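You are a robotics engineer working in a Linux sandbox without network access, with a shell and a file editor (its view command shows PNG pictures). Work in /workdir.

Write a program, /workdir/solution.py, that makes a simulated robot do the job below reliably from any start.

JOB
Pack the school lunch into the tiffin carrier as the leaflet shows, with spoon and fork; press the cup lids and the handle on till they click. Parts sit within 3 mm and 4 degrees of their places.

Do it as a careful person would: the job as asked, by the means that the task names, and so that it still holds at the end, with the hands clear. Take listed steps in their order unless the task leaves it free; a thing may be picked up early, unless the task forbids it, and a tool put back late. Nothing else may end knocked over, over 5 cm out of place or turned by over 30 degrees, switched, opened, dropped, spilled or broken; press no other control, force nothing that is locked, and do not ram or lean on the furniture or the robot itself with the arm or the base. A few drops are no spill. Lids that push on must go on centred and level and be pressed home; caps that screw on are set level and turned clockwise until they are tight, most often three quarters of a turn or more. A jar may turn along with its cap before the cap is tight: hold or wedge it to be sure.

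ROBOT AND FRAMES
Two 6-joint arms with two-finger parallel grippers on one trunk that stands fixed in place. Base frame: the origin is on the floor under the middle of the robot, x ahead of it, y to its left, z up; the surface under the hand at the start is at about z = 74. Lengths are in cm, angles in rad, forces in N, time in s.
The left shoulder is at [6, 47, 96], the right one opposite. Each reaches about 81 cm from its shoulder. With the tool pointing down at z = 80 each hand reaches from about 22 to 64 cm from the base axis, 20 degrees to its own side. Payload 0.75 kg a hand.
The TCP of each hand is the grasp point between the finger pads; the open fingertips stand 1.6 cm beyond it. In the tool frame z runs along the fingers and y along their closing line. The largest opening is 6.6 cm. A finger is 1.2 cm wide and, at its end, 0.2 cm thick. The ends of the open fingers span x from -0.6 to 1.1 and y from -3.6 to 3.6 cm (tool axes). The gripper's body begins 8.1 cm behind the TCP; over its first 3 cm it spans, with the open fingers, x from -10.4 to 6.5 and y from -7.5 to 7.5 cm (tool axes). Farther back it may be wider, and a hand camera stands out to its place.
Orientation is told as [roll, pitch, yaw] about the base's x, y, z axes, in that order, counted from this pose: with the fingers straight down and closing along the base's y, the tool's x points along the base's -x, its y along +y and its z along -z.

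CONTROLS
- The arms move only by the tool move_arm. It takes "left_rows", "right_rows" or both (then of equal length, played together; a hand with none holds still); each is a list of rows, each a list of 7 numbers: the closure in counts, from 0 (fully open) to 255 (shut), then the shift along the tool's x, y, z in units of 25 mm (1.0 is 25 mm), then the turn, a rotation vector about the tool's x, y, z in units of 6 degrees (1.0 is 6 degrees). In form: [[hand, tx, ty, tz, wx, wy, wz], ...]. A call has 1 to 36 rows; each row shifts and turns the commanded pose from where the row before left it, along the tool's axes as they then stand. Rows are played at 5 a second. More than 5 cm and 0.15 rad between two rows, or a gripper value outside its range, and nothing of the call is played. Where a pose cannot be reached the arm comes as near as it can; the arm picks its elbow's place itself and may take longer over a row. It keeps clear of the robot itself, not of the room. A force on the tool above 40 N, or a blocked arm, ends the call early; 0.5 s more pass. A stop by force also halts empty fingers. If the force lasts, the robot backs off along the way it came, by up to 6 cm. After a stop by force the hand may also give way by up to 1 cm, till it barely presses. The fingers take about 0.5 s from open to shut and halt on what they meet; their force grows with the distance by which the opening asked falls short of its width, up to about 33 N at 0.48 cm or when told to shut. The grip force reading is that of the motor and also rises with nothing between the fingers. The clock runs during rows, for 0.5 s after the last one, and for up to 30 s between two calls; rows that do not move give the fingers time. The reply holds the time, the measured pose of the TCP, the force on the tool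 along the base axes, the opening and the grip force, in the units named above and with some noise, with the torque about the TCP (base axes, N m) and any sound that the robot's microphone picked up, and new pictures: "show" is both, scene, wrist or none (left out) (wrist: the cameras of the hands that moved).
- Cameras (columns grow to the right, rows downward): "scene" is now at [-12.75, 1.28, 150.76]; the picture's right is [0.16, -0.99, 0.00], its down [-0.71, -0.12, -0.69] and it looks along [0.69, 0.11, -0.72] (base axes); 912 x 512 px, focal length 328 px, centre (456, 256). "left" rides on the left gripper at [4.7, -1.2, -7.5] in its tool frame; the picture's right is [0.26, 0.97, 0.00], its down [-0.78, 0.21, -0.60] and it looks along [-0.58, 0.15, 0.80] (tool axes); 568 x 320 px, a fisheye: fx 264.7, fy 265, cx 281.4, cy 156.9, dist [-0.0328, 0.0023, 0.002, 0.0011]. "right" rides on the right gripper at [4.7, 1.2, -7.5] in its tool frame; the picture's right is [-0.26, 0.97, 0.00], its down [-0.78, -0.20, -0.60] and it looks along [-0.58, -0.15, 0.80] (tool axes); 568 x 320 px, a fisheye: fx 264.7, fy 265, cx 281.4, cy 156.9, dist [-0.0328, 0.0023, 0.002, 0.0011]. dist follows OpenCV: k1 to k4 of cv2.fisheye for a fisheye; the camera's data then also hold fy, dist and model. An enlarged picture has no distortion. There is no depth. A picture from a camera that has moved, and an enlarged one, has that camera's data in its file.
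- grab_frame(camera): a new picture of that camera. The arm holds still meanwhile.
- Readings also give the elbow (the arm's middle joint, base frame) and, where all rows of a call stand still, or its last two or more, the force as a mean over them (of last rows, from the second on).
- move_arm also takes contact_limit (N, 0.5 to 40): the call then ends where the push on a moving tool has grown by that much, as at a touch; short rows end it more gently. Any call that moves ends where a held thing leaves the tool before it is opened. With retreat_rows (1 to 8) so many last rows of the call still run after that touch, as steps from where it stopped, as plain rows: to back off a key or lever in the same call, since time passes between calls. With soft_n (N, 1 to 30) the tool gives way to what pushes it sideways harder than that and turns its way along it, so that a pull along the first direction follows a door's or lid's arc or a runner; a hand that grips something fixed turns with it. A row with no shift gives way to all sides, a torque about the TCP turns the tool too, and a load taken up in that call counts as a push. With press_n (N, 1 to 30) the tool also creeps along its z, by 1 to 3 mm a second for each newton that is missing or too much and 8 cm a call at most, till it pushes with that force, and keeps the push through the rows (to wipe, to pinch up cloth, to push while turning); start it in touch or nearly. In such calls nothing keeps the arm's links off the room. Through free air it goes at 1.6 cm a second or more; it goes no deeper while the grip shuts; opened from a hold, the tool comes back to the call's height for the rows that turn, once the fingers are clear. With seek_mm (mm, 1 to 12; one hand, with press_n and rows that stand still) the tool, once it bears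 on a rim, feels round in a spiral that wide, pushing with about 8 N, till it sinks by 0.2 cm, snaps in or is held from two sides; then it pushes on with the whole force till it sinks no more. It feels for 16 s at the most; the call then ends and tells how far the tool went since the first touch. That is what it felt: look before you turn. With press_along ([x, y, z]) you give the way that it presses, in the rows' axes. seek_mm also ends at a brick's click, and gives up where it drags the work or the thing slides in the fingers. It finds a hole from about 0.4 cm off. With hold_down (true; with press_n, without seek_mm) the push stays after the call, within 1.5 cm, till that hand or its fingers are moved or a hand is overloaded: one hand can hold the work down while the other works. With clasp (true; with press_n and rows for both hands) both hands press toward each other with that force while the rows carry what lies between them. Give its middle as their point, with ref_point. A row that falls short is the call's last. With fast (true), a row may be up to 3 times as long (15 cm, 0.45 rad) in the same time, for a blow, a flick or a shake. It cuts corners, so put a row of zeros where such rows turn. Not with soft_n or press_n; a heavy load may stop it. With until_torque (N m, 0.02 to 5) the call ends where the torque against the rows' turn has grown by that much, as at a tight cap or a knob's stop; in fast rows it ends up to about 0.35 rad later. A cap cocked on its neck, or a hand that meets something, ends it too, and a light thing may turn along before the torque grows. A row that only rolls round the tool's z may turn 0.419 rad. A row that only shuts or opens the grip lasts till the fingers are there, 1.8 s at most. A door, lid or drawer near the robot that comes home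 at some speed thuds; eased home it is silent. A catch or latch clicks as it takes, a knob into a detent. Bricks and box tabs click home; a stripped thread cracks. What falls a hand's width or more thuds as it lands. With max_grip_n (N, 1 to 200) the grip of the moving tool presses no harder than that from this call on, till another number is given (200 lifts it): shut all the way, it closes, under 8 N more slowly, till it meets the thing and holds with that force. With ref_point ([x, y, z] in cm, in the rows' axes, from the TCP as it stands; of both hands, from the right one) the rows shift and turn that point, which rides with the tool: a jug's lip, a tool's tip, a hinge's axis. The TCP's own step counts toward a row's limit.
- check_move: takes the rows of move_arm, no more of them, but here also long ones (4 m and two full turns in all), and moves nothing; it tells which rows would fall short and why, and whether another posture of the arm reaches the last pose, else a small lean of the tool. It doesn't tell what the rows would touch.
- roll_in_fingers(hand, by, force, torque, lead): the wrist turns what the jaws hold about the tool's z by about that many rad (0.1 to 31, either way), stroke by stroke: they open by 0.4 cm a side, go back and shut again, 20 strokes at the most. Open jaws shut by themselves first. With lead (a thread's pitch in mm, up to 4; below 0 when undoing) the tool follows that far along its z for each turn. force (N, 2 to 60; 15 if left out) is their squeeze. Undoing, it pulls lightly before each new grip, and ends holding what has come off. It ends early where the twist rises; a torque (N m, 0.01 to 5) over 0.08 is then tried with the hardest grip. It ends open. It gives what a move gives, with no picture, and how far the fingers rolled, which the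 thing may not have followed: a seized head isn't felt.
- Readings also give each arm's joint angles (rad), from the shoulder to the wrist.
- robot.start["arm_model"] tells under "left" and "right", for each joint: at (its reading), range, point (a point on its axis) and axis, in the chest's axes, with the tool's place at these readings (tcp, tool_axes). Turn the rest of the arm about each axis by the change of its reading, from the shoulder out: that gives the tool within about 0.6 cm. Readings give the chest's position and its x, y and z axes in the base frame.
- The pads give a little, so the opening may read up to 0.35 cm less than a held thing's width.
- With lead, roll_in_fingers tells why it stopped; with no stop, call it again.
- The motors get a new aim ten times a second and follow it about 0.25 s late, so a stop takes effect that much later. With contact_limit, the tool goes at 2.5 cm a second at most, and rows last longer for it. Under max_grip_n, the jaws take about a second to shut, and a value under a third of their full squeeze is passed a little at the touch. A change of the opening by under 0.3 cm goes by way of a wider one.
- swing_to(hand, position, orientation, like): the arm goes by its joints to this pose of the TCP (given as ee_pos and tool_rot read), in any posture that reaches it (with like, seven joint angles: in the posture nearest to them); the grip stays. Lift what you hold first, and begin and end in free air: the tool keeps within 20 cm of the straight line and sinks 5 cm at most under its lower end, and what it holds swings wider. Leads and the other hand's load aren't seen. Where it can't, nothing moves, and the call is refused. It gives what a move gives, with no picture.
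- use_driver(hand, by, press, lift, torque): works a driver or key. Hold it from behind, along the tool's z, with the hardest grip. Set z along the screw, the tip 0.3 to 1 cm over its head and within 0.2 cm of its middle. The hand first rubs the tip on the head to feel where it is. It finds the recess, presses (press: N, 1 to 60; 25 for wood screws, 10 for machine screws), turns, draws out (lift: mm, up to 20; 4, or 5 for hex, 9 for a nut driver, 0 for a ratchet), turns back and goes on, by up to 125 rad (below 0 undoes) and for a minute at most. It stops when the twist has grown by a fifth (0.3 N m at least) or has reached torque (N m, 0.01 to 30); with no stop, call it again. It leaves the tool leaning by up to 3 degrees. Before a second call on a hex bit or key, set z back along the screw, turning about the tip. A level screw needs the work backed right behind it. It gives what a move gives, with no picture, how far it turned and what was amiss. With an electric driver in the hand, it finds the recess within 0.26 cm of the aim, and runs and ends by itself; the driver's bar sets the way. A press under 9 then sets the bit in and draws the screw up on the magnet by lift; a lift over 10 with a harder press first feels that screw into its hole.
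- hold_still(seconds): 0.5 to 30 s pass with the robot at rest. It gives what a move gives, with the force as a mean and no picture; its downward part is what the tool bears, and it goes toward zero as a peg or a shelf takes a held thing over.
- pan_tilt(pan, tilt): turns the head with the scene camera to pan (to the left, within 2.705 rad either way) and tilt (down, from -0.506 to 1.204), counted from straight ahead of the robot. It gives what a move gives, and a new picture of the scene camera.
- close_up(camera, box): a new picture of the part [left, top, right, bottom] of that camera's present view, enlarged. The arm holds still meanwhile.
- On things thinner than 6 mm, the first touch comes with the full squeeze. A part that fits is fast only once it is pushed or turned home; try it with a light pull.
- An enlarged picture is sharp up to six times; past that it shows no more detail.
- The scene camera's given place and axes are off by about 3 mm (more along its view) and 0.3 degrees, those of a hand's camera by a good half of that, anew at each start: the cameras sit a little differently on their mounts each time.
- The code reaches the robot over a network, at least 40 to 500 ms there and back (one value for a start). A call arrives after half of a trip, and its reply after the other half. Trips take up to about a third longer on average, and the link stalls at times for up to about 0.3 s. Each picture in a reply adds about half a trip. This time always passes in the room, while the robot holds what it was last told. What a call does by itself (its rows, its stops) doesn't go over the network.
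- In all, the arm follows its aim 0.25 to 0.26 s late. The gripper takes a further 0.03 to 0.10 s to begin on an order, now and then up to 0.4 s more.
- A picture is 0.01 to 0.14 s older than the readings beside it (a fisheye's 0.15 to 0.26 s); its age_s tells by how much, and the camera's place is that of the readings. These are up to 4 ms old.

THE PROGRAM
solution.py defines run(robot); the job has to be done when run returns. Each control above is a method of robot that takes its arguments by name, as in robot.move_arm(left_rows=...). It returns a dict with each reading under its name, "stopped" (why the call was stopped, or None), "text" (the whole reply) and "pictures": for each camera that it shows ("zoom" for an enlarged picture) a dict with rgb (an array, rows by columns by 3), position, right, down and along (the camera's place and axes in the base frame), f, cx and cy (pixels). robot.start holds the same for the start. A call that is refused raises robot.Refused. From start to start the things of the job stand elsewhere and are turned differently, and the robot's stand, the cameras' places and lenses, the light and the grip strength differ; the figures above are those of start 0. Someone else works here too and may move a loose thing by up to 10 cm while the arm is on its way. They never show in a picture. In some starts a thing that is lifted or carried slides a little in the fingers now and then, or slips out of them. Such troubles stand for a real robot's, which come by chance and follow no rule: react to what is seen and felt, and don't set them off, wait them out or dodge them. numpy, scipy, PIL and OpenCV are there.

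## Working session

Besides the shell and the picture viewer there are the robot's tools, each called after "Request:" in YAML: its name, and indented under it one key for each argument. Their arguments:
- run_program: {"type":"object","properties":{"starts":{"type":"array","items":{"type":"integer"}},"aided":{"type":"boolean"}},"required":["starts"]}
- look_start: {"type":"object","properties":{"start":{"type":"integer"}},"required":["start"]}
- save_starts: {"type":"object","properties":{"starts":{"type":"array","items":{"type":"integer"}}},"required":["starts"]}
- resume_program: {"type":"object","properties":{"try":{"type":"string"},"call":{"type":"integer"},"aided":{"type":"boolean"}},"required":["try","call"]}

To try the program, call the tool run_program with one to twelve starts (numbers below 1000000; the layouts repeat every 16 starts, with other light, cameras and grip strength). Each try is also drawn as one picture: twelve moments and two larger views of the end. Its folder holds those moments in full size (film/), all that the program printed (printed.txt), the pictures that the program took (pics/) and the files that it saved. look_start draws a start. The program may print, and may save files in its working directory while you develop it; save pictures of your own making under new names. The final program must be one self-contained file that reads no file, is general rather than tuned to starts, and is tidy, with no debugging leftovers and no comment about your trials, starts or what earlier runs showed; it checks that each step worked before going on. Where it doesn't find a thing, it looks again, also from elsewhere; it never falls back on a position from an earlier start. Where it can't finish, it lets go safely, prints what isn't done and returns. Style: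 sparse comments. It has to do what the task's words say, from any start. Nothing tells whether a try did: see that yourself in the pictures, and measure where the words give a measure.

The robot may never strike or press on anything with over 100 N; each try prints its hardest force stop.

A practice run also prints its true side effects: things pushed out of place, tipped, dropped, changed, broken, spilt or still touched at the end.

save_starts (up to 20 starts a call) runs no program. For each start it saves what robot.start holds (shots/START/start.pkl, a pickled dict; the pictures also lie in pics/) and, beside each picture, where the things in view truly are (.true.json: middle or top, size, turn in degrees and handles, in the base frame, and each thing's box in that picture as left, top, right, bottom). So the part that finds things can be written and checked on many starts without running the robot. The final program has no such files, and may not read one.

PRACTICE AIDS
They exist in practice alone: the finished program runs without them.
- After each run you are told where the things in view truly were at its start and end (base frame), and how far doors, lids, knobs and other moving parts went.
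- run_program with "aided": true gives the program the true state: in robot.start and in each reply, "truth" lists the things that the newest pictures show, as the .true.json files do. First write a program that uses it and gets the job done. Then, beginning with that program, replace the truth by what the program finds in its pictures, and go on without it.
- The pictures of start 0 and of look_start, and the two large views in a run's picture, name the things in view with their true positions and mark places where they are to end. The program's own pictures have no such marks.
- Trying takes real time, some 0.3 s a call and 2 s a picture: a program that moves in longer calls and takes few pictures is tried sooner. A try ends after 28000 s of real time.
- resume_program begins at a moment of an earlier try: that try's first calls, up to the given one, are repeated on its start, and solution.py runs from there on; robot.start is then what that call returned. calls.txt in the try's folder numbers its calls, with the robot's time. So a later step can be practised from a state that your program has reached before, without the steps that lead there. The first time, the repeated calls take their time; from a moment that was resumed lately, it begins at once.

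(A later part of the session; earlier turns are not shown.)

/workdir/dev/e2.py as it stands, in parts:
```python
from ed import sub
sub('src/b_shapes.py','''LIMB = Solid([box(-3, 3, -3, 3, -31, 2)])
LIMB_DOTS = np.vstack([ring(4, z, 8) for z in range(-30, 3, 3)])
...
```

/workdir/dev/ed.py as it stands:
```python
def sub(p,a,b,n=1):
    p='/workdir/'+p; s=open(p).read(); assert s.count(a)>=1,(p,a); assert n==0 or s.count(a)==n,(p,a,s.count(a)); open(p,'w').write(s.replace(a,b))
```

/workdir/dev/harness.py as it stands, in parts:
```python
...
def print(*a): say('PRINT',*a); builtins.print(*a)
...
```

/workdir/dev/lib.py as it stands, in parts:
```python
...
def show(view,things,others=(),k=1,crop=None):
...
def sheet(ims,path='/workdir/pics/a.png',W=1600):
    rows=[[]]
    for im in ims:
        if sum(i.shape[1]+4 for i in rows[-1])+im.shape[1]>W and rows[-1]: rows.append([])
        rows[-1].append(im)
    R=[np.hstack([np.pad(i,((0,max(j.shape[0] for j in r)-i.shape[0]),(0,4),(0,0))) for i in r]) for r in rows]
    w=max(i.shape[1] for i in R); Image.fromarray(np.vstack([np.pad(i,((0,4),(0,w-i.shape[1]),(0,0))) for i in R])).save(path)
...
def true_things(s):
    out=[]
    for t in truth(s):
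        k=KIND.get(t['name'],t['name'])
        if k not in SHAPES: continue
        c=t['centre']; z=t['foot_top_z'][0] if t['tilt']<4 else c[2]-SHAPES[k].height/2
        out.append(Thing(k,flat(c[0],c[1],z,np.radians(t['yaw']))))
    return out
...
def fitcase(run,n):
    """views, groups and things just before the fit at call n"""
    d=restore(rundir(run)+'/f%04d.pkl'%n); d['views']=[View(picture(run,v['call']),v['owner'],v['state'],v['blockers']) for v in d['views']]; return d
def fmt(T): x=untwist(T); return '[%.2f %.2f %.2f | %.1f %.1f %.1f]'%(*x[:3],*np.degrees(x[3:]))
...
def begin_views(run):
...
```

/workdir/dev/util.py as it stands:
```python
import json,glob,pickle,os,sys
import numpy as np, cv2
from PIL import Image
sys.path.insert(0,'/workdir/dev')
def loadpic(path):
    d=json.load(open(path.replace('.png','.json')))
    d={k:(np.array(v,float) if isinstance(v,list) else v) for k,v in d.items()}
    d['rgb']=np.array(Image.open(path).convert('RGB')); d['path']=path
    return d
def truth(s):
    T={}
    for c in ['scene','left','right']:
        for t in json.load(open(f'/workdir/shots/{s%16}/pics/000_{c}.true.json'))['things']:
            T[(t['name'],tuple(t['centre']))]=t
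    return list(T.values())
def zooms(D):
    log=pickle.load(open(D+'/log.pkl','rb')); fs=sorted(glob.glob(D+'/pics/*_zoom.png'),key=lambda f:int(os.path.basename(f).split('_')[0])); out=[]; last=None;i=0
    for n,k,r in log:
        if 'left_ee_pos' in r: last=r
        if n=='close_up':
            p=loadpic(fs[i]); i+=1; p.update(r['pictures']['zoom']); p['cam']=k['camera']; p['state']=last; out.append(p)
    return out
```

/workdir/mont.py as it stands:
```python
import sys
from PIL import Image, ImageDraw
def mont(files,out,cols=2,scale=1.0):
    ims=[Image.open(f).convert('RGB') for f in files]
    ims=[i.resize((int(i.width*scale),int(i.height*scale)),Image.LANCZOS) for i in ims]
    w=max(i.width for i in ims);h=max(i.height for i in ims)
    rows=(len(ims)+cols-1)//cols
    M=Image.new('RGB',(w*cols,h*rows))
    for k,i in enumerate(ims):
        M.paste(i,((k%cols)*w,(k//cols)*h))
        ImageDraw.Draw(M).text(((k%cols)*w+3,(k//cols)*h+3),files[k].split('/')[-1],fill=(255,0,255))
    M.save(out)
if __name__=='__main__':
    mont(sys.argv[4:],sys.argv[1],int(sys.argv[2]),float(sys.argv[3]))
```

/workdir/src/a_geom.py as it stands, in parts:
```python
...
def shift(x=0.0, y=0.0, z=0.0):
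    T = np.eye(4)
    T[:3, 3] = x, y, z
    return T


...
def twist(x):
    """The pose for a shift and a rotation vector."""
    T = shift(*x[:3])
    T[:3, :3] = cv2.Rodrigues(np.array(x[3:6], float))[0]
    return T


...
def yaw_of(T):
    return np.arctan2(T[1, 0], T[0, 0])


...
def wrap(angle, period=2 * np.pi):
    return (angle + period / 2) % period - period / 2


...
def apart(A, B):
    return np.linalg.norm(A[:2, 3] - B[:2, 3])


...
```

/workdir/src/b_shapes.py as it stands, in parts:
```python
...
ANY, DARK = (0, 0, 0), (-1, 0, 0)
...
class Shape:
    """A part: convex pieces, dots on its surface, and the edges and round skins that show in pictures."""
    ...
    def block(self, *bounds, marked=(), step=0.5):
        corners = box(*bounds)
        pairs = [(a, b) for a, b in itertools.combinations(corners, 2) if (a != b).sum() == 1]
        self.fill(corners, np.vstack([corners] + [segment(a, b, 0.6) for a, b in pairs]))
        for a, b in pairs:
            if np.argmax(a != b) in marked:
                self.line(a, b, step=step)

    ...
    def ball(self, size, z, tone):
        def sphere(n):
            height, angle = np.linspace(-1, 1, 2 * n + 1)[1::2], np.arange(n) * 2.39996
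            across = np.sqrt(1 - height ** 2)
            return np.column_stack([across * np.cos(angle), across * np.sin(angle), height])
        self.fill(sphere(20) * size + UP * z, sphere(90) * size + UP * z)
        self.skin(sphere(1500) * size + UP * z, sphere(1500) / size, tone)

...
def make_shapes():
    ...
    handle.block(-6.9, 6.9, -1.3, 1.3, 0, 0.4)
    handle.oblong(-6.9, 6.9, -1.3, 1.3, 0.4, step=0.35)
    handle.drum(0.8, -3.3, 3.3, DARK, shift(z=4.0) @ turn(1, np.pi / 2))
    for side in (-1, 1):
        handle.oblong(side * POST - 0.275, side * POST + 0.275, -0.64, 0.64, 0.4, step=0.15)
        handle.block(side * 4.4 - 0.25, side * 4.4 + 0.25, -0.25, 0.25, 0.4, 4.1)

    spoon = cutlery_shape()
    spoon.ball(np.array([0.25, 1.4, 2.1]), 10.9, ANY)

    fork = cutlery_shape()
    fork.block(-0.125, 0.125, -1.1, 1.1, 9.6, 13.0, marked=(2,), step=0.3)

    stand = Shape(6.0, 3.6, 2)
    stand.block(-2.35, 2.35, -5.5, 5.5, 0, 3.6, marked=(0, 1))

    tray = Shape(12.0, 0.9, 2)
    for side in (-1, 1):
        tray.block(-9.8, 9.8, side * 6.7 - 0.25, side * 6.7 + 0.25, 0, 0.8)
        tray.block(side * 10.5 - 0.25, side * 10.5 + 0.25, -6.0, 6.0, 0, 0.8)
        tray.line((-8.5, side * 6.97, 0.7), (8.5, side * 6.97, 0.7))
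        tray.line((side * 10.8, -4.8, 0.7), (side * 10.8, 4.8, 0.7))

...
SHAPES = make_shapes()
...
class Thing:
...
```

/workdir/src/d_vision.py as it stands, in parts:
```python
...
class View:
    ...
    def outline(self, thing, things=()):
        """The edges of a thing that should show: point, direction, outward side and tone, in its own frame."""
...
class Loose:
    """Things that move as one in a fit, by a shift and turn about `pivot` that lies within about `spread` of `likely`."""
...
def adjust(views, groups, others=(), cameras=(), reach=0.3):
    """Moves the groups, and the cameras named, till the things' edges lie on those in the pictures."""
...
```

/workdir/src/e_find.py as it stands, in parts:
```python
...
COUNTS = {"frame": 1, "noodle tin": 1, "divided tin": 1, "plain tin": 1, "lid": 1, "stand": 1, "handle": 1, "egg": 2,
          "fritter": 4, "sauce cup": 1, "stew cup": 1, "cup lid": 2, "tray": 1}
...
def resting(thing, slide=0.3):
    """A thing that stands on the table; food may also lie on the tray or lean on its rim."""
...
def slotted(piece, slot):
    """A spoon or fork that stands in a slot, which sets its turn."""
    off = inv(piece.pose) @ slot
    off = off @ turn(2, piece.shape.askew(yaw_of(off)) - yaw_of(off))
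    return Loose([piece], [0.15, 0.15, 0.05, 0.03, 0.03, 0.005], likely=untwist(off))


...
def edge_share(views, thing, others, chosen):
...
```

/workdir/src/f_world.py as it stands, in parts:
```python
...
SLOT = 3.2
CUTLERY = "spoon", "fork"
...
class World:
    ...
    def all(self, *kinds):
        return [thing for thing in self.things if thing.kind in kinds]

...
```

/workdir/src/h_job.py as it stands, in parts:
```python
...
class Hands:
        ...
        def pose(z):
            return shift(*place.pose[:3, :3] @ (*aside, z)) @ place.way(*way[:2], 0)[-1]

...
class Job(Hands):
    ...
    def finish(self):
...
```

```bash
cd /workdir/dev; for r in 021_start0 022_start7 022_start3 022_start4 022_start11; do echo == $r; grep -E "TAKE left (spoon|fork)|fit .*(spoon|fork) [0-9.]+/|lower|PUT (spoon|fork)" ../runs/$r/log.txt | awk '/TAKE left (spoon|fork)/{p=1} p' | sed -E 's/cam \[[^]]*\]//' | cut -c1-150 | head -16; done
```

```text
== 021_start0
 604 1073.0 TAKE left spoon [30.54 -9.62 74.61] lean 30 w 2.8/4.6
 609 1085.5   fit f0609  frame 0.33/18 [-0.24 -0.10 -0.00 | 0.0 -0.0 0.6] stand 0.77/95 [-0.00 0.01 -0.01 | 0.0 -0.0 0.1] tray 1.00/25 [0.02 -0.01 0.0
 612 1087.4   fit f0612  spoon 0.71/382 [0.09 0.08 -0.08 | 0.1 -0.5 0.0]
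 620 1096.7   fit f0620  spoon 0.67/141 [0.04 -0.06 0.03 | 0.6 0.3 -0.0]
 620 1096.7 PUT spoon [52.75 29.61 82.49] way 3.14 (-1.8, 0, 0.4) 0
 623 1105.1   fit f0623  spoon 0.74/170 [0.10 -0.02 0.06 | -0.0 -1.2 -0.0] frame 0.77/232 [0.01 -0.03 0.00 | -0.0 0.0 0.1]
 631 1112.8   fit f0631  spoon 0.64/171 [-0.06 0.04 -0.02 | -0.1 -0.3 0.0] frame 0.77/226 [0.01 -0.00 0.00 | -0.0 0.0 -0.1]
 638 1119.3   fit f0638  spoon 0.64/161 [0.02 0.01 -0.03 | 0.3 0.1 0.0] frame 0.76/247 [-0.00 -0.00 0.00 | -0.0 0.0 0.1]
 639 1123.0   lower True (0, 0)
 643 1126.8   fit f0643  frame 0.75/322 [0.00 -0.01 0.00 | -0.0 0.0 -0.0] spoon 0.58/171 [0.21 0.11 0.18 | 0.0 -2.3 0.2]
 643 1126.8 TAKE left fork [ 36.85 -11.4   74.6 ] lean 45 w 0.2/2.0
 647 1135.5   fit f0647  frame 0.61/338 [0.02 0.02 0.00 | -0.0 0.0 -0.1] stand 0.79/29 [-0.04 -0.17 0.02 | -0.0 -0.0 0.9] tray 0.00/0 [0.00 0.00 -0.00
 650 1137.3   fit f0650  fork 0.88/49 [-0.06 0.02 0.02 | -0.3 0.4 0.7]
 660 1148.3   fit f0660  fork 0.90/41 [-0.01 -0.07 0.00 | -0.2 0.1 0.0]
 660 1148.3 PUT fork [52.56 14.38 82.49] way 3.14 (1.8, 0, 0.4) 0
 663 1152.3   fit f0663  fork 0.72/89 [-0.05 -0.03 0.00 | -0.1 0.1 0.0] frame 0.72/258 [-0.02 0.00 0.00 | -0.0 0.0 0.2]
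== 022_start7
 524  993.6 TAKE left spoon [31.31 -9.28 74.6 ] lean 30 w 2.8/4.6
 528 1002.1   fit f0528  frame 0.27/30 [-0.11 -0.03 -0.00 | 0.0 -0.0 0.7] stand 0.81/95 [-0.01 -0.06 0.01 | -0.0 0.0 0.0] tray 1.00/28 [0.02 0.02 0.02
 528 1002.1 TAKE left spoon [31.35 -9.31 74.6 ] lean 30 w 2.8/4.6
 533 1029.4   fit f0533  frame 0.29/217 [-0.01 -0.18 0.00 | 0.0 0.0 0.2] stand 0.59/104 [-0.02 -0.09 0.01 | 0.0 0.0 -1.6] tray 1.00/32 [0.00 0.00 -0.0
 533 1029.4 TAKE left spoon [31.51 -9.33 74.62] lean 30 w 2.8/4.6
 538 1043.9   fit f0538  frame 0.36/159 [-0.06 -0.15 -0.00 | -0.0 -0.0 0.3] stand 0.80/93 [0.02 0.08 -0.01 | -0.0 0.0 1.6] tray 1.00/29 [-0.00 -0.00 -
 538 1043.9 TAKE left spoon [31.3  -9.29 74.61] lean 65 w 2.8/4.6
 542 1055.6   fit f0542  frame 0.26/196 [-0.17 -0.12 -0.00 | -0.0 -0.0 1.0] stand 0.75/105 [0.01 0.08 -0.02 | 0.0 -0.0 -0.1] tray 1.00/52 [0.02 0.00 0
 542 1055.6 TAKE left spoon [31.31 -9.3  74.66] lean 30 w 2.8/4.6
 546 1064.5   fit f0546  frame 0.47/38 [0.01 0.05 0.00 | 0.0 -0.0 0.8] stand 0.61/106 [-0.02 -0.14 0.02 | -0.0 0.0 -1.4] tray 1.00/33 [-0.02 0.00 -0.0
 548 1064.5   fit f0548  spoon 0.67/301 [0.02 0.02 0.03 | -0.3 -0.2 -1.3]
 553 1072.2   fit f0553  spoon 0.76/328 [0.06 -0.05 0.40 | 1.0 0.6 -0.0]
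 553 1072.2   fit f0553  spoon 0.72/330 [0.03 0.00 0.62 | 2.4 -0.5 -0.0]
 553 1072.2 PUT spoon [57.33 15.94 82.48] way 3.14 (-1.8, 0, 0.4) 0
 557 1084.0   fit f0557  spoon 0.66/352 [-0.11 0.23 -0.12 | -2.2 1.0 0.0] frame 0.18/217 [-0.32 0.08 -0.00 | -0.0 -0.0 -0.4]
 557 1084.0   fit f0557  spoon 0.66/369 [0.05 0.13 -0.10 | -0.8 0.7 -0.0] frame 0.33/186 [-0.97 -0.28 -0.00 | -0.0 -0.0 -4.1]
== 022_start3
 649 1240.2 TAKE left spoon [34.37 -7.98 74.58] lean 30 w 2.8/4.6
 653 1247.8   fit f0653  frame 0.84/31 [-0.17 0.25 0.00 | -0.0 -0.0 -0.0] stand 0.62/112 [-0.01 -0.19 0.01 | -0.0 -0.0 -2.0] tray 1.00/45 [0.01 -0.01 
 655 1247.8   fit f0655  spoon 0.64/306 [-0.03 -0.10 0.05 | -0.8 0.1 -1.8]
 662 1257.5   fit f0662  spoon 0.71/364 [-0.20 -0.08 0.40 | -0.3 1.5 -0.0]
 662 1257.5   fit f0662  spoon 0.73/344 [0.03 -0.04 1.03 | -1.6 0.7 0.0]
 662 1257.5 PUT spoon [53.14 30.04 82.5 ] way 0.00 (-0.7, -3, 0.4) 0
 666 1271.4   fit f0666  spoon 0.60/404 [0.01 0.33 0.27 | -0.8 -1.2 0.0] frame 0.71/381 [0.16 -0.23 0.00 | 0.0 0.0 0.2]
 673 1279.0   fit f0673  spoon 0.55/386 [-0.07 0.01 0.05 | 0.1 -0.4 -0.0] frame 0.28/282 [-0.06 -0.11 -0.00 | 0.0 0.0 -2.6]
 673 1279.0   fit f0673  spoon 0.46/321 [-0.29 -0.05 -0.08 | 2.5 -1.4 -0.0] frame 0.56/312 [-0.11 0.73 0.00 | -0.0 -0.0 -5.7]
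 673 1279.0   fit f0673  spoon 0.50/223 [0.38 -0.43 2.53 | -14.0 -4.9 -0.0] frame 0.60/240 [-0.00 0.21 0.00 | -0.0 0.0 -1.6]
 674 1282.2 PUT spoon [51. 39. 74.] way 0.00 () 0
 677 1290.6   fit f0677  frame 0.60/346 [-0.04 0.09 0.00 | 0.0 0.0 -0.4] stand 0.76/91 [0.07 0.07 -0.01 | 0.0 0.0 2.7] tray 1.00/165 [-0.06 -0.01 -0.0
 679 1290.6   fit f0679  spoon 0.40/381 [-0.18 0.40 -0.46 | 4.9 6.5 -0.0]
 679 1290.6   fit f0679  spoon 0.45/328 [-0.21 0.71 -2.81 | -0.7 -0.8 0.0]
 679 1290.6   fit f0679  spoon 0.17/292 [-0.20 0.53 0.74 | 5.9 8.8 0.0]
 680 1290.6 TAKE left spoon [66.39 31.01 74.  ] lean 30 w 2.8/4.6
== 022_start4
 533 1003.4 TAKE left spoon [33.32 -7.8  74.59] lean 30 w 2.8/4.6
 537 1012.7   fit f0537  frame 0.00/0 [0.00 0.00 0.00 | 0.0 0.0 0.0] stand 0.82/105 [-0.00 -0.02 0.01 | 0.0 0.0 0.6] tray 1.00/38 [0.02 0.01 0.01 | 0.
 540 1014.8   fit f0540  spoon 0.60/136 [0.04 -0.00 -0.01 | -0.1 -0.6 0.5]
 545 1021.3   fit f0545  spoon 0.73/125 [-0.01 -0.07 0.03 | -0.1 0.4 -0.0]
 545 1021.3 PUT spoon [53.07 29.87 82.49] way 3.14 (-1.8, 0, 0.4) 0
 548 1029.6   fit f0548  spoon 0.70/181 [0.24 0.01 0.04 | -1.1 -1.3 0.0] frame 0.79/240 [0.00 -0.02 0.00 | 0.0 0.0 0.2]
 554 1035.7   fit f0554  spoon 0.73/192 [-0.09 0.11 0.03 | -0.0 -0.2 0.0] frame 0.81/231 [0.00 0.02 0.00 | -0.0 0.0 -0.2]
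 558 1039.4   fit f0558  spoon 0.72/180 [0.00 0.02 -0.03 | 0.3 -0.2 0.0] frame 0.81/245 [0.00 -0.03 0.00 | 0.0 0.0 0.0]
 559 1043.3   lower True (0, 0)
 563 1046.6   fit f0563  frame 0.77/328 [-0.01 0.02 0.00 | 0.0 0.0 -0.0] spoon 0.76/164 [0.16 -0.10 0.07 | 0.0 0.0 1.5]
 563 1046.6 TAKE left fork [39.46 -5.8  74.6 ] lean 30 w 2.2/4.0
 567 1054.5   fit f0567  frame 0.84/51 [-0.08 0.36 0.00 | 0.0 -0.0 -1.0] stand 0.81/117 [0.00 0.01 0.00 | 0.0 -0.0 -0.7] tray 1.00/61 [0.01 0.02 -0.00
 569 1054.5   fit f0569  fork 0.58/182 [0.03 0.00 0.00 | -0.0 0.2 -0.7]
 575 1063.2   fit f0575  fork 0.75/141 [0.00 -0.04 -0.00 | 0.6 0.4 -0.0]
 575 1063.2 PUT fork [53.2  14.75 82.49] way 3.14 (1.8, 0, 0.4) 0
 578 1067.1   fit f0578  fork 0.70/151 [0.18 -0.02 0.00 | 0.6 -0.7 0.0] frame 0.82/249 [0.09 -0.35 -0.00 | 0.0 0.0 1.0]
== 022_start11
 725 1631.1 TAKE left spoon [37.46 -6.65 74.58] lean 30 w 2.8/4.6
 729 1642.2   fit f0729  frame 0.86/28 [-0.28 0.08 0.00 | -0.0 -0.0 0.0] stand 0.75/112 [-0.02 0.08 0.02 | -0.0 0.0 0.6] tray 1.00/39 [-0.01 -0.01 -0.
 731 1642.2   fit f0731  spoon 0.73/274 [0.07 0.05 0.04 | 0.2 -0.4 0.7]
 738 1652.7   fit f0738  spoon 0.77/147 [0.11 -0.06 0.02 | 1.6 1.0 -0.0]
 738 1652.7 PUT spoon [58.37 30.85 82.48] way 3.14 (-1.8, 0, 0.4) 0
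 742 1664.2   fit f0742  spoon 0.72/165 [0.15 0.02 0.10 | -0.2 -0.7 -0.0] frame 0.70/243 [0.28 -0.07 0.00 | 0.0 0.0 -0.1]
 751 1674.6   fit f0751  spoon 0.64/161 [-0.03 0.02 -0.03 | -0.1 -0.1 -0.0] frame 0.69/233 [0.01 -0.02 0.00 | -0.0 0.0 -0.1]
 755 1678.9   fit f0755  spoon 0.62/154 [-0.01 0.03 0.02 | 0.2 -0.1 -0.0] frame 0.73/246 [0.00 -0.00 0.00 | -0.0 0.0 0.2]
 756 1683.3   lower True (0, 0)
 760 1686.8   fit f0760  frame 0.74/320 [-0.01 -0.01 0.00 | -0.0 0.0 0.0] spoon 0.66/137 [-0.01 -0.07 0.15 | 0.3 1.6 -0.8]
 760 1686.8 TAKE left fork [43.94 -7.3  74.6 ] lean 45 w 0.2/2.0
 764 1695.9   fit f0764  frame 0.63/348 [0.02 -0.04 0.00 | -0.0 0.0 -0.3] stand 0.68/47 [-0.13 0.01 -0.02 | 0.0 -0.0 -1.0] tray 0.00/0 [0.00 0.00 0.00
 767 1698.3   fit f0767  fork 0.84/57 [-0.01 0.12 -0.02 | 0.3 0.0 -0.9]
 772 1705.5   fit f0772  fork 0.72/76 [-0.02 -0.02 0.00 | -0.1 0.6 0.0]
 772 1705.5 PUT fork [57.75 15.35 82.48] way 3.14 (1.8, 0, 0.4) 0
 775 1709.8   fit f0775  fork 0.82/91 [-0.08 -0.10 0.00 | -0.3 -0.3 0.0] frame 0.78/243 [-0.02 0.05 0.00 | -0.0 0.0 0.5]
```

```bash
cd /workdir/dev; export OMP_NUM_THREADS=1 OPENBLAS_NUM_THREADS=1; cat > t57.py <<'E'
from lib import *
sk=SHAPES['spoon'].skins.copy()
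cases=[('022_start7',548),('022_start7',553),('022_start3',655),('022_start3',662),('022_start3',666),('022_start4',540),('022_start4',545),('022_start4',548),('022_start11',731),('022_start11',738),('021_start0',612),('021_start0',620)]
ims=[]
for run,n in cases:
    o=[]
    for lim in (2,.95,.85):
        SHAPES['spoon'].skins=sk[np.abs(sk[:,3])<lim]
        d=fitcase(run,n); g=d['groups'][0]; t=g.things[0]
        T=[x for x in d['truth'] if 'spoon' in x['name']]
        if n in(553,662): # undo the first round
            dz={553:.40,662:.40}[n]; t.pose=t.pose@shift(z=-dz); g=Loose([t],g.spread/[4,4,4,4,4,1],t.pose@shift(z=11.6)); d['groups'][0]=g
        adjust(d['views'],d['groups'],d['things'],[d['views'][0].owner],.5)
        o.append('%.2f/%d %s'%(g.support,g.count,fmt(twist(g.errors))))
        if lim==.95 and n in(553,662,545): ims+=[show(v,[t],d['things'],1,40) for v in d['views']]
    print(run[-7:],n,' '.join(o),'foot %.2f'%t.pose[2,3],T and T[0]['foot_top_z'])
sheet(ims)
E
timeout 550 python3 t57.py
```

```text
_start7 548 0.69/298 [0.05 0.02 0.03 | -0.4 -0.3 -1.3] 0.70/183 [0.03 0.03 0.01 | -0.1 -0.4 -1.2] 0.54/140 [-0.02 0.22 0.02 | 1.5 0.4 -1.3] foot 74.61 [74.6, 87.6]
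_start7 553 0.76/335 [0.02 -0.01 0.40 | 0.4 0.0 -0.0] 0.80/110 [0.00 -0.07 0.01 | -0.2 0.2 -0.0] 0.90/84 [0.00 -0.08 -0.00 | -0.2 0.3 -0.0] foot 81.09 [81.1, 94.2]
_start3 655 0.63/300 [0.02 -0.07 0.04 | -1.0 -0.1 -1.9] 0.64/184 [-0.03 -0.08 0.04 | -0.5 0.0 -1.7] 0.51/144 [-0.03 0.07 0.03 | 0.6 0.3 -1.9] foot 74.61 [74.6, 87.6]
_start3 662 0.66/354 [-0.01 -0.03 0.38 | -0.7 0.2 -0.0] 0.83/130 [-0.00 -0.13 0.03 | -0.9 0.5 -0.0] 0.86/104 [0.02 -0.12 -0.01 | -0.6 0.5 -0.0] foot 80.93 [81.0, 94.0]
_start3 666 0.60/404 [0.01 0.33 0.27 | -0.8 -1.2 0.0] 0.40/136 [-0.28 -0.04 0.13 | 1.5 -3.1 -0.0] 0.44/117 [-0.03 -0.29 -0.10 | 1.4 -2.3 0.0] foot 88.54 [87.2, 100.3]
_start4 540 0.63/136 [0.08 0.00 -0.02 | -0.1 -1.1 0.5] 0.63/136 [0.08 0.00 -0.02 | -0.1 -1.1 0.5] 0.63/133 [0.08 0.01 -0.02 | -0.2 -1.1 0.5] foot 74.59 [74.6, 87.6]
_start4 545 0.73/125 [-0.01 -0.07 0.03 | -0.1 0.4 -0.0] 0.73/125 [-0.01 -0.07 0.03 | -0.1 0.4 -0.0] 0.73/125 [-0.01 -0.07 0.03 | -0.1 0.4 -0.0] foot 81.13 [81.1, 94.2]
_start4 548 0.70/181 [0.24 0.01 0.04 | -1.1 -1.3 0.0] 0.71/180 [0.25 0.01 0.05 | -1.1 -1.2 0.0] 0.71/176 [0.26 0.01 0.08 | -1.1 -1.1 0.0] foot 88.92 [88.7, 101.8]
start11 731 0.72/268 [0.11 0.06 0.03 | 0.2 -0.6 0.7] 0.60/154 [0.13 0.01 0.04 | 0.2 -0.9 0.6] 0.58/134 [0.02 -0.01 0.05 | 0.1 0.3 0.6] foot 74.63 [74.6, 87.6]
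start11 738 0.77/147 [0.11 -0.06 0.02 | 1.6 1.0 -0.0] 0.77/147 [0.11 -0.06 0.02 | 1.6 1.0 -0.0] 0.77/147 [0.11 -0.06 0.02 | 1.6 1.0 -0.0] foot 81.00 [80.9, 94.0]
_start0 612 0.61/408 [-0.02 0.03 -0.06 | 0.1 0.3 0.2] 0.62/154 [-0.03 0.05 -0.07 | 0.0 0.5 0.1] 0.66/134 [-0.01 0.04 -0.06 | 0.2 0.3 0.1] foot 74.61 [74.6, 87.6]
_start0 620 0.67/141 [0.04 -0.06 0.03 | 0.6 0.3 -0.0] 0.67/141 [0.04 -0.06 0.03 | 0.6 0.3 -0.0] 0.68/142 [0.04 -0.06 0.03 | 0.6 0.4 -0.0] foot 81.00 [81.0, 94.0]
```

```bash
cd /workdir/dev; export OMP_NUM_THREADS=1 OPENBLAS_NUM_THREADS=1; cat > /tmp/e1.py <<'E'
from ed import sub
sub('src/b_shapes.py','''    spoon.ball(np.array([0.25, 1.4, 2.1]), 10.9, ANY)
''','''    spoon.ball(np.array([0.25, 1.4, 2.1]), 10.9, ANY)
    spoon.skins = spoon.skins[np.abs(spoon.skins[:, 3]) < 0.95]
''')
E
PYTHONPATH=. python3 /tmp/e1.py; cat > t58.py <<'E'
from lib import *
for run in sys.argv[1:]:
    J,V=begin_views(run); W=J.world; stand=W.all('stand')[0]; s=int(run.split('start')[1])
    T={t.kind:t for t in true_things(s)}; others=[t for t in W.things if t.kind not in (*CUTLERY,'stand')]
    d=(T['spoon'].pose[:2,3]+T['fork'].pose[:2,3])/2; print(run,'stand off',stand.pose[:2,3]-d,'%.1f'%np.degrees(wrap(yaw_of(stand.pose)-yaw_of(T['spoon'].pose),np.pi/2)))
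    for side in (-1,1):
      o=[];t0=time.time()
      for aside in (0,-.7,.7):
        trio=[Thing('stand',stand.pose@shift(aside))]; trio+=[Thing(kind, trio[0].pose @ shift(0, side * y, 0.6)) for kind, y in zip(CUTLERY, (SLOT, -SLOT))]
        right=apart(trio[1].pose,T['spoon'].pose)<3
        g=Loose(trio,[.4,.4,0,0,0,.06]); adjust(V,[g],others,reach=.4)
        h=[edge_share(V,p,others+trio,lambda m:m[:,2]>9) for p in trio[1:]]
        o.append('%.2f h %.2f %.2f %s'%(g.support,*h,trio[0].pose[:2,3]-d))
      print('  ','RIGHT' if right else 'wrong',' | '.join(o),'%.0fs'%(time.time()-t0))
E
timeout 550 python3 t58.py 022_start{1,2,3,4,7,11} 021_start0 020_start{5,8}
```

```text
022_start1 stand off [0.04 0.24] 0.4
   wrong 0.61 h 0.32 0.28 [-0.01  0.09] | 0.59 h 0.33 0.32 [-0.01  0.06] | 0.58 h 0.20 0.31 [-0.    0.18] 2s
   RIGHT 0.64 h 0.45 0.60 [-0.01  0.06] | 0.62 h 0.42 0.66 [-0.01  0.03] | 0.62 h 0.40 0.53 [0.   0.14] 2s
022_start2 stand off [0.03 1.03] 0.5
   wrong 0.54 h 0.22 0.25 [0.05 1.01] | 0.48 h 0.33 0.19 [0.04 0.78] | 0.52 h 0.20 0.25 [0.06 1.08] 2s
   RIGHT 0.53 h 0.16 0.48 [0.05 0.97] | 0.50 h 0.22 0.51 [0.04 0.74] | 0.54 h 0.17 0.46 [0.06 1.08] 2s
022_start3 stand off [-0.27  0.02] -0.0
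   wrong 0.58 h 0.20 0.25 [-0.26 -0.03] | 0.56 h 0.30 0.28 [-0.27 -0.14] | 0.59 h 0.20 0.27 [-0.27  0.06] 2s
   RIGHT 0.61 h 0.13 0.56 [-0.26 -0.07] | 0.58 h 0.21 0.61 [-0.27 -0.17] | 0.60 h 0.17 0.46 [-0.26  0.04] 2s
022_start4 stand off [-0.22  0.02] 0.5
   wrong 0.50 h 0.30 0.15 [-0.12 -0.18] | 0.52 h 0.40 0.16 [-0.11 -0.25] | 0.49 h 0.16 0.14 [-0.14 -0.02] 2s
   RIGHT 0.54 h 0.24 0.59 [-0.1  -0.21] | 0.54 h 0.29 0.62 [-0.09 -0.27] | 0.50 h 0.29 0.30 [-0.13 -0.01] 2s
022_start7 stand off [0.54 0.35] 0.2
   wrong 0.52 h 0.31 0.21 [0.54 0.15] | 0.53 h 0.42 0.21 [0.55 0.05] | 0.52 h 0.11 0.19 [0.56 0.34] 2s
   RIGHT 0.55 h 0.18 0.51 [0.55 0.08] | 0.56 h 0.22 0.52 [0.55 0.04] | 0.54 h 0.12 0.34 [0.56 0.31] 2s
022_start11 stand off [0.19 0.01] 0.2
   wrong 0.55 h 0.16 0.26 [ 0.16 -0.11] | 0.55 h 0.19 0.29 [ 0.15 -0.18] | 0.57 h 0.10 0.32 [0.16 0.04] 2s
   RIGHT 0.59 h 0.29 0.55 [ 0.16 -0.17] | 0.57 h 0.32 0.61 [ 0.15 -0.25] | 0.58 h 0.25 0.37 [0.16 0.01] 2s
021_start0 stand off [-0.49 -0.42] -0.9
   wrong 0.62 h 0.24 0.40 [-0.49 -0.47] | 0.62 h 0.26 0.38 [-0.49 -0.5 ] | 0.60 h 0.19 0.37 [-0.48 -0.41] 2s
   RIGHT 0.66 h 0.22 0.53 [-0.49 -0.49] | 0.65 h 0.21 0.53 [-0.49 -0.5 ] | 0.64 h 0.18 0.54 [-0.49 -0.46] 2s
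020_start5 stand off [-0.02 -0.25] -0.1
   wrong 0.56 h 0.26 0.24 [-0.04 -0.31] | 0.53 h 0.26 0.25 [-0.06 -0.42] | 0.57 h 0.26 0.23 [-0.04 -0.28] 2s
   RIGHT 0.59 h 0.14 0.51 [-0.05 -0.33] | 0.56 h 0.18 0.59 [-0.08 -0.46] | 0.60 h 0.15 0.50 [-0.04 -0.29] 2s
020_start8 stand off [-0.63 -0.24] 0.4
   wrong 0.56 h 0.27 0.25 [-0.65 -0.29] | 0.52 h 0.28 0.18 [-0.65 -0.33] | 0.50 h 0.21 0.21 [-0.63 -0.08] 2s
   RIGHT 0.59 h 0.26 0.57 [-0.63 -0.3 ] | 0.56 h 0.33 0.55 [-0.63 -0.33] | 0.53 h 0.18 0.55 [-0.63 -0.19] 1s
```

```bash
cd /workdir/dev; export OMP_NUM_THREADS=1 OPENBLAS_NUM_THREADS=1; cat > t59.py <<'E'
from lib import *
run=sys.argv[1]
J,V=begin_views(run); W=J.world; stand=W.all('stand')[0]; s=int(run.split('start')[1])
T={t.kind:t for t in true_things(s)}; others=[t for t in W.things if t.kind not in (*CUTLERY,'stand')]
print([(t.kind,(t.pose-T[t.kind].pose)[:2,3]) for t in others if t.kind in T and COUNTS[t.kind]==1])
for side in (-1,1):
    trio=[Thing('stand',stand.pose@shift(-.7))]; trio+=[Thing(kind, trio[0].pose @ shift(0, side * y, 0.6)) for kind, y in zip(CUTLERY, (SLOT, -SLOT))]
    if apart(trio[1].pose,T['spoon'].pose)>3: continue
    g=Loose(trio,[.4,.4,0,0,0,.06]); adjust(V,[g],others,reach=.4)
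    ims=[show(v,trio,others,2,20) for v in V if len(v.outline(trio[1],others))>10]
    sheet([i for i in ims if i.shape[0]<600 and i.shape[1]<700][:7],W=1500)
E
timeout 550 python3 t59.py 022_start2
```

```text
[('frame', array([-0.,  1.])), ('noodle tin', array([0.11, 1.14])), ('divided tin', array([0.21, 0.99])), ('plain tin', array([-0.02,  1.31])), ('lid', array([0.28, 0.79])), ('handle', array([-0.05,  0.94])), ('sauce cup', array([0.09, 0.81])), ('stew cup', array([-0.01,  0.96]))]
```

View /workdir/pics/a.png

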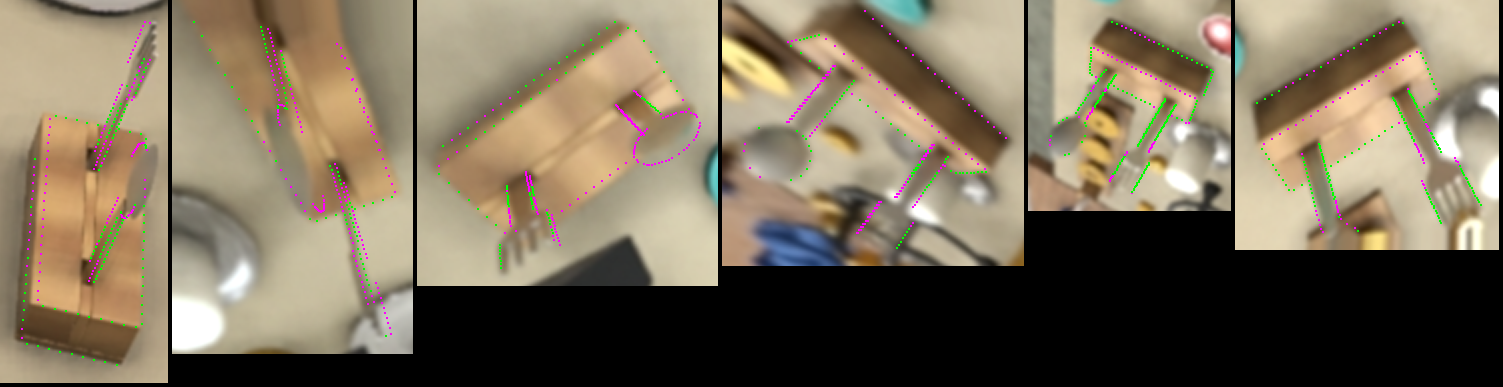

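```bash
cd /workdir/dev; export OMP_NUM_THREADS=1 OPENBLAS_NUM_THREADS=1; cat > t60.py <<'E'
from lib import *
R={}
data=[]
for run in sys.argv[1:]:
    J,V=begin_views(run); W=J.world; stand=W.all('stand')[0]; others=[t for t in W.things if t is not stand]
    for w,l,h in itertools.product((2.35,2.5,2.65,2.8),(5.5,5.7),(3.6,3.8,4.0)):
        s=Shape(6,h,2); s.block(-w,w,-l,l,0,h,marked=(0,1)); t=Thing('stand',stand.pose); t.shape=s.finish()
        g=resting(t); adjust(V,[g],others,reach=.2); R.setdefault((w,l,h),[]).append(g.support)
for k,v in sorted(R.items(),key=lambda kv:-np.mean(kv[1]))[:8]: print(k,np.array(v))
print(R[2.35,5.5,3.6])
E
timeout 550 python3 t60.py 022_start{1,2,4,7} 020_start8
```

```text
(2.5, 5.5, 3.6) [0.98 0.89 0.94 0.98 0.96]
(2.5, 5.5, 3.8) [0.86 0.77 0.85 0.95 0.91]
(2.5, 5.7, 3.6) [0.86 0.79 0.78 0.82 0.86]
(2.35, 5.5, 3.6) [0.76 0.75 0.79 0.8  0.79]
(2.5, 5.7, 3.8) [0.75 0.67 0.67 0.81 0.81]
(2.65, 5.5, 3.6) [0.74 0.7  0.76 0.7  0.7 ]
(2.35, 5.5, 3.8) [0.71 0.67 0.7  0.75 0.72]
(2.35, 5.7, 3.6) [0.65 0.66 0.63 0.67 0.7 ]
[np.float64(0.76), np.float64(0.7534246575342466), np.float64(0.7863070539419087), np.float64(0.7971360381861575), np.float64(0.7902439024390244)]
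```

```bash
cd /workdir/dev; export OMP_NUM_THREADS=1 OPENBLAS_NUM_THREADS=1; sed -i 's/stand.block(-2.35, 2.35/stand.block(-2.5, 2.5/' ../src/b_shapes.py; cat > t58.py <<'E'
from lib import *
for run in sys.argv[1:]:
    J,V=begin_views(run); W=J.world; stand=W.all('stand')[0]; s=int(run.split('start')[1])
    T={t.kind:t for t in true_things(s)}; others=[t for t in W.things if t.kind not in (*CUTLERY,'stand')]
    adjust(V,[resting(stand)],others,reach=.3); o=[]
    for side in (-1,1):
        pair=[Thing(kind, stand.pose @ shift(0, side * y, 0.6)) for kind, y in zip(CUTLERY, (SLOT, -SLOT))]
        right=apart(pair[0].pose,T['spoon'].pose)<3
        G=[slotted(p,p.pose) for p in pair]; adjust(V,G,others+[stand],reach=.5)
        h=[edge_share(V,p,others+pair,lambda m:m[:,2]>9) for p in pair]
        o.append('%s %.2f %.2f h %.2f %.2f %s'%('RIGHT' if right else 'wrong',*[g.support for g in G],*h,' '.join(fmt(twist(g.errors)) for g in G) if right else ''))
    print(run,' | '.join(sorted(o)[::-1]))
E
timeout 550 python3 t58.py 022_start{1,2,3,4,7,11} 021_start0 020_start{5,8}
```

```text
022_start1 wrong 0.71 0.58 h 0.58 0.32  | RIGHT 0.74 0.72 h 0.86 0.80 [0.13 0.01 -0.02 | -0.3 -3.1 -0.1] [-0.06 0.02 -0.00 | 0.1 -1.8 0.1]
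022_start2 wrong 0.59 0.40 h 0.59 0.26  | RIGHT 0.61 0.60 h 0.81 0.62 [0.12 -0.03 0.05 | -0.6 -3.4 0.0] [0.15 -0.03 0.00 | -0.0 -2.9 -0.2]
022_start3 wrong 0.63 0.53 h 0.51 0.41  | RIGHT 0.71 0.69 h 0.84 0.71 [0.10 -0.07 0.00 | -0.6 -3.2 0.0] [0.05 -0.01 0.00 | -0.1 -2.4 -0.0]
022_start4 wrong 0.62 0.53 h 0.58 0.32  | RIGHT 0.74 0.71 h 0.92 0.79 [0.02 -0.03 0.04 | -0.2 -2.9 0.0] [-0.04 -0.05 -0.00 | -0.1 -2.0 -0.3]
022_start7 wrong 0.60 0.52 h 0.68 0.34  | RIGHT 0.69 0.69 h 0.89 0.75 [0.10 -0.05 0.02 | -0.6 -3.1 0.0] [-0.04 0.01 -0.00 | 0.1 -1.8 -0.3]
022_start11 wrong 0.65 0.55 h 0.47 0.35  | RIGHT 0.71 0.72 h 0.70 0.73 [0.11 0.03 0.05 | 0.2 -3.3 0.0] [-0.03 0.00 -0.00 | 0.2 -1.9 -0.0]
021_start0 wrong 0.62 0.64 h 0.53 0.39  | RIGHT 0.78 0.70 h 0.72 0.74 [0.08 -0.12 0.02 | -0.9 -3.1 -0.0] [-0.02 -0.08 -0.00 | -0.2 -2.0 0.0]
020_start5 wrong 0.62 0.62 h 0.54 0.45  | RIGHT 0.71 0.63 h 0.75 0.73 [0.11 -0.01 0.04 | -0.2 -3.3 -0.1] [0.07 -0.02 0.00 | -0.1 -2.3 0.1]
020_start8 wrong 0.59 0.50 h 0.43 0.42  | RIGHT 0.63 0.65 h 0.76 0.69 [0.11 -0.00 -0.04 | -0.2 -3.2 -0.1] [-0.01 0.02 -0.00 | 0.4 -2.0 -0.1]
```

```bash
cd /workdir/runs; for d in 01[6-9]_* 02*; do grep -H "FIND" $d/log.txt 2>/dev/null | sed 's/log.txt://' | cut -c1-130; done | grep -v "022_start7.*frame" | head -50
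```

```text
016_start12/ 151  347.0 FIND divided tin True [57.98  5.07 73.91] -> [58.05  5.09 73.99]
016_start12/ 151  347.0 FIND stew cup False [40.86  8.77 73.9 ] -> [40.86  8.77 73.9 ]
016_start12/ 175  392.9 FIND stew cup True [40.86  8.77 73.9 ] -> [40.8   8.76 74.  ]
016_start12/ 179  411.1 FIND divided tin True [58.05  5.09 73.99] -> [57.99  5.03 73.91]
016_start12/ 179  411.1 FIND stew cup False [40.8   8.76 74.  ] -> [40.8   8.76 74.  ]
016_start12/ 180  411.1 FIND stew cup False [40.8   8.76 74.  ] -> [40.8   8.76 74.  ]
016_start12/ 182  428.8 FIND stew cup True [40.8   8.76 74.  ] -> [40.79  8.77 74.  ]
016_start12/ 186  443.3 FIND stew cup False [40.79  8.77 74.  ] -> [40.79  8.77 74.  ]
016_start12/ 187  443.3 FIND stew cup False [40.79  8.77 74.  ] -> [40.79  8.77 74.  ]
016_start12/ 189  453.3 FIND stew cup True [40.79  8.77 74.  ] -> [40.8   8.77 74.  ]
016_start12/ 193  466.6 FIND stew cup False [40.8   8.77 74.  ] -> [40.8   8.77 74.  ]
016_start12/ 194  466.6 FIND stew cup False [40.8   8.77 74.  ] -> [40.8   8.77 74.  ]
016_start12/ 196  477.6 FIND stew cup True [40.8   8.77 74.  ] -> [40.78  8.77 74.  ]
016_start12/ 200  491.5 FIND stew cup False [40.78  8.77 74.  ] -> [40.78  8.77 74.  ]
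016_start12/ 201  491.5 FIND stew cup False [40.78  8.77 74.  ] -> [40.78  8.77 74.  ]
016_start12/ 203  501.3 FIND stew cup True [40.78  8.77 74.  ] -> [40.79  8.77 74.  ]
016_start12/ 207  515.8 FIND stew cup False [40.79  8.77 74.  ] -> [40.79  8.77 74.  ]
016_start12/ 208  515.8 FIND stew cup False [40.79  8.77 74.  ] -> [40.79  8.77 74.  ]
016_start12/ 210  526.0 FIND stew cup True [40.79  8.77 74.  ] -> [40.8   8.75 74.  ]
016_start12/ 214  541.3 FIND stew cup False [40.8   8.75 74.  ] -> [40.8   8.75 74.  ]
016_start12/ 215  541.3 FIND stew cup False [40.8   8.75 74.  ] -> [40.8   8.75 74.  ]
016_start12/ 217  551.2 FIND stew cup True [40.8   8.75 74.  ] -> [40.8   8.76 74.  ]
016_start12/ 221  566.2 FIND stew cup False [40.8   8.76 74.  ] -> [40.8   8.76 74.  ]
016_start12/ 222  566.2 FIND stew cup False [40.8   8.76 74.  ] -> [40.8   8.76 74.  ]
016_start12/ 224  575.7 FIND stew cup True [40.8   8.76 74.  ] -> [40.78  8.77 74.  ]
016_start12/ 228  589.0 FIND stew cup False [40.78  8.77 74.  ] -> [40.78  8.77 74.  ]
016_start3/ 168  335.3 FIND stew cup False [32.46  1.93 73.96] -> [32.46  1.93 73.96]
016_start3/ 169  335.3 FIND stew cup False [32.46  1.93 73.96] -> [32.46  1.93 73.96]
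016_start3/ 171  345.6 FIND stew cup True [32.46  1.93 73.96] -> [32.36  1.93 74.  ]
016_start3/ 175  359.7 FIND stew cup False [32.36  1.93 74.  ] -> [32.36  1.93 74.  ]
016_start3/ 176  359.7 FIND stew cup False [32.36  1.93 74.  ] -> [32.36  1.93 74.  ]
016_start3/ 178  369.8 FIND stew cup True [32.36  1.93 74.  ] -> [32.35  1.93 74.  ]
016_start3/ 182  383.9 FIND stew cup False [32.35  1.93 74.  ] -> [32.35  1.93 74.  ]
016_start3/ 183  383.9 FIND stew cup False [32.35  1.93 74.  ] -> [32.35  1.93 74.  ]
016_start3/ 185  393.5 FIND stew cup True [32.35  1.93 74.  ] -> [32.36  1.93 74.  ]
016_start3/ 189  405.9 FIND stew cup False [32.36  1.93 74.  ] -> [32.36  1.93 74.  ]
016_start3/ 190  405.9 FIND stew cup False [32.36  1.93 74.  ] -> [32.36  1.93 74.  ]
016_start3/ 192  415.8 FIND stew cup True [32.36  1.93 74.  ] -> [32.36  1.92 74.  ]
016_start3/ 196  428.7 FIND stew cup False [32.36  1.92 74.  ] -> [32.36  1.92 74.  ]
016_start3/ 197  428.7 FIND stew cup False [32.36  1.92 74.  ] -> [32.36  1.92 74.  ]
016_start3/ 199  438.4 FIND stew cup True [32.36  1.92 74.  ] -> [32.35  1.93 74.  ]
016_start3/ 203  449.8 FIND stew cup False [32.35  1.93 74.  ] -> [32.35  1.93 74.  ]
016_start3/ 204  449.8 FIND stew cup False [32.35  1.93 74.  ] -> [32.35  1.93 74.  ]
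016_start3/ 206  459.5 FIND stew cup True [32.35  1.93 74.  ] -> [32.36  1.92 74.  ]
016_start3/ 210  473.6 FIND stew cup False [32.36  1.92 74.  ] -> [32.36  1.92 74.  ]
016_start3/ 211  473.6 FIND stew cup False [32.36  1.92 74.  ] -> [32.36  1.92 74.  ]
016_start3/ 213  483.5 FIND stew cup True [32.36  1.92 74.  ] -> [32.36  1.92 74.  ]
016_start3/ 217  496.9 FIND stew cup False [32.36  1.92 74.  ] -> [32.36  1.92 74.  ]
016_start6/  61  154.4 FIND stew cup False [45.81  2.33 73.91] -> [45.81  2.33 73.91]
016_start6/  71  168.3 FIND stew cup False [45.81  2.33 73.91] -> [45.81  2.33 73.91]
```

```bash
cd /workdir; python3 mont.py pics/a.png 2 0.6 runs/022_start7/f0528.jpg runs/022_start7/f0533.jpg runs/022_start7/f0538.jpg runs/022_start7/f0542.jpg; cat runs/022_start7/*.txt | grep -iE "moved|someone" | head -5; ls runs/022_start7 | grep -vE "^f0|^ck_"
```

```text
 528 1002.1 PRINT Trying again: something has been moved.
 533 1029.4 PRINT Trying again: something has been moved.
 538 1043.9 PRINT Trying again: something has been moved.
 542 1055.6 PRINT Trying again: something has been moved.
Trying again: something has been moved.
calls.txt
film
film.png
log.pkl
log.txt
pics
printed.txt
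solution.py
```

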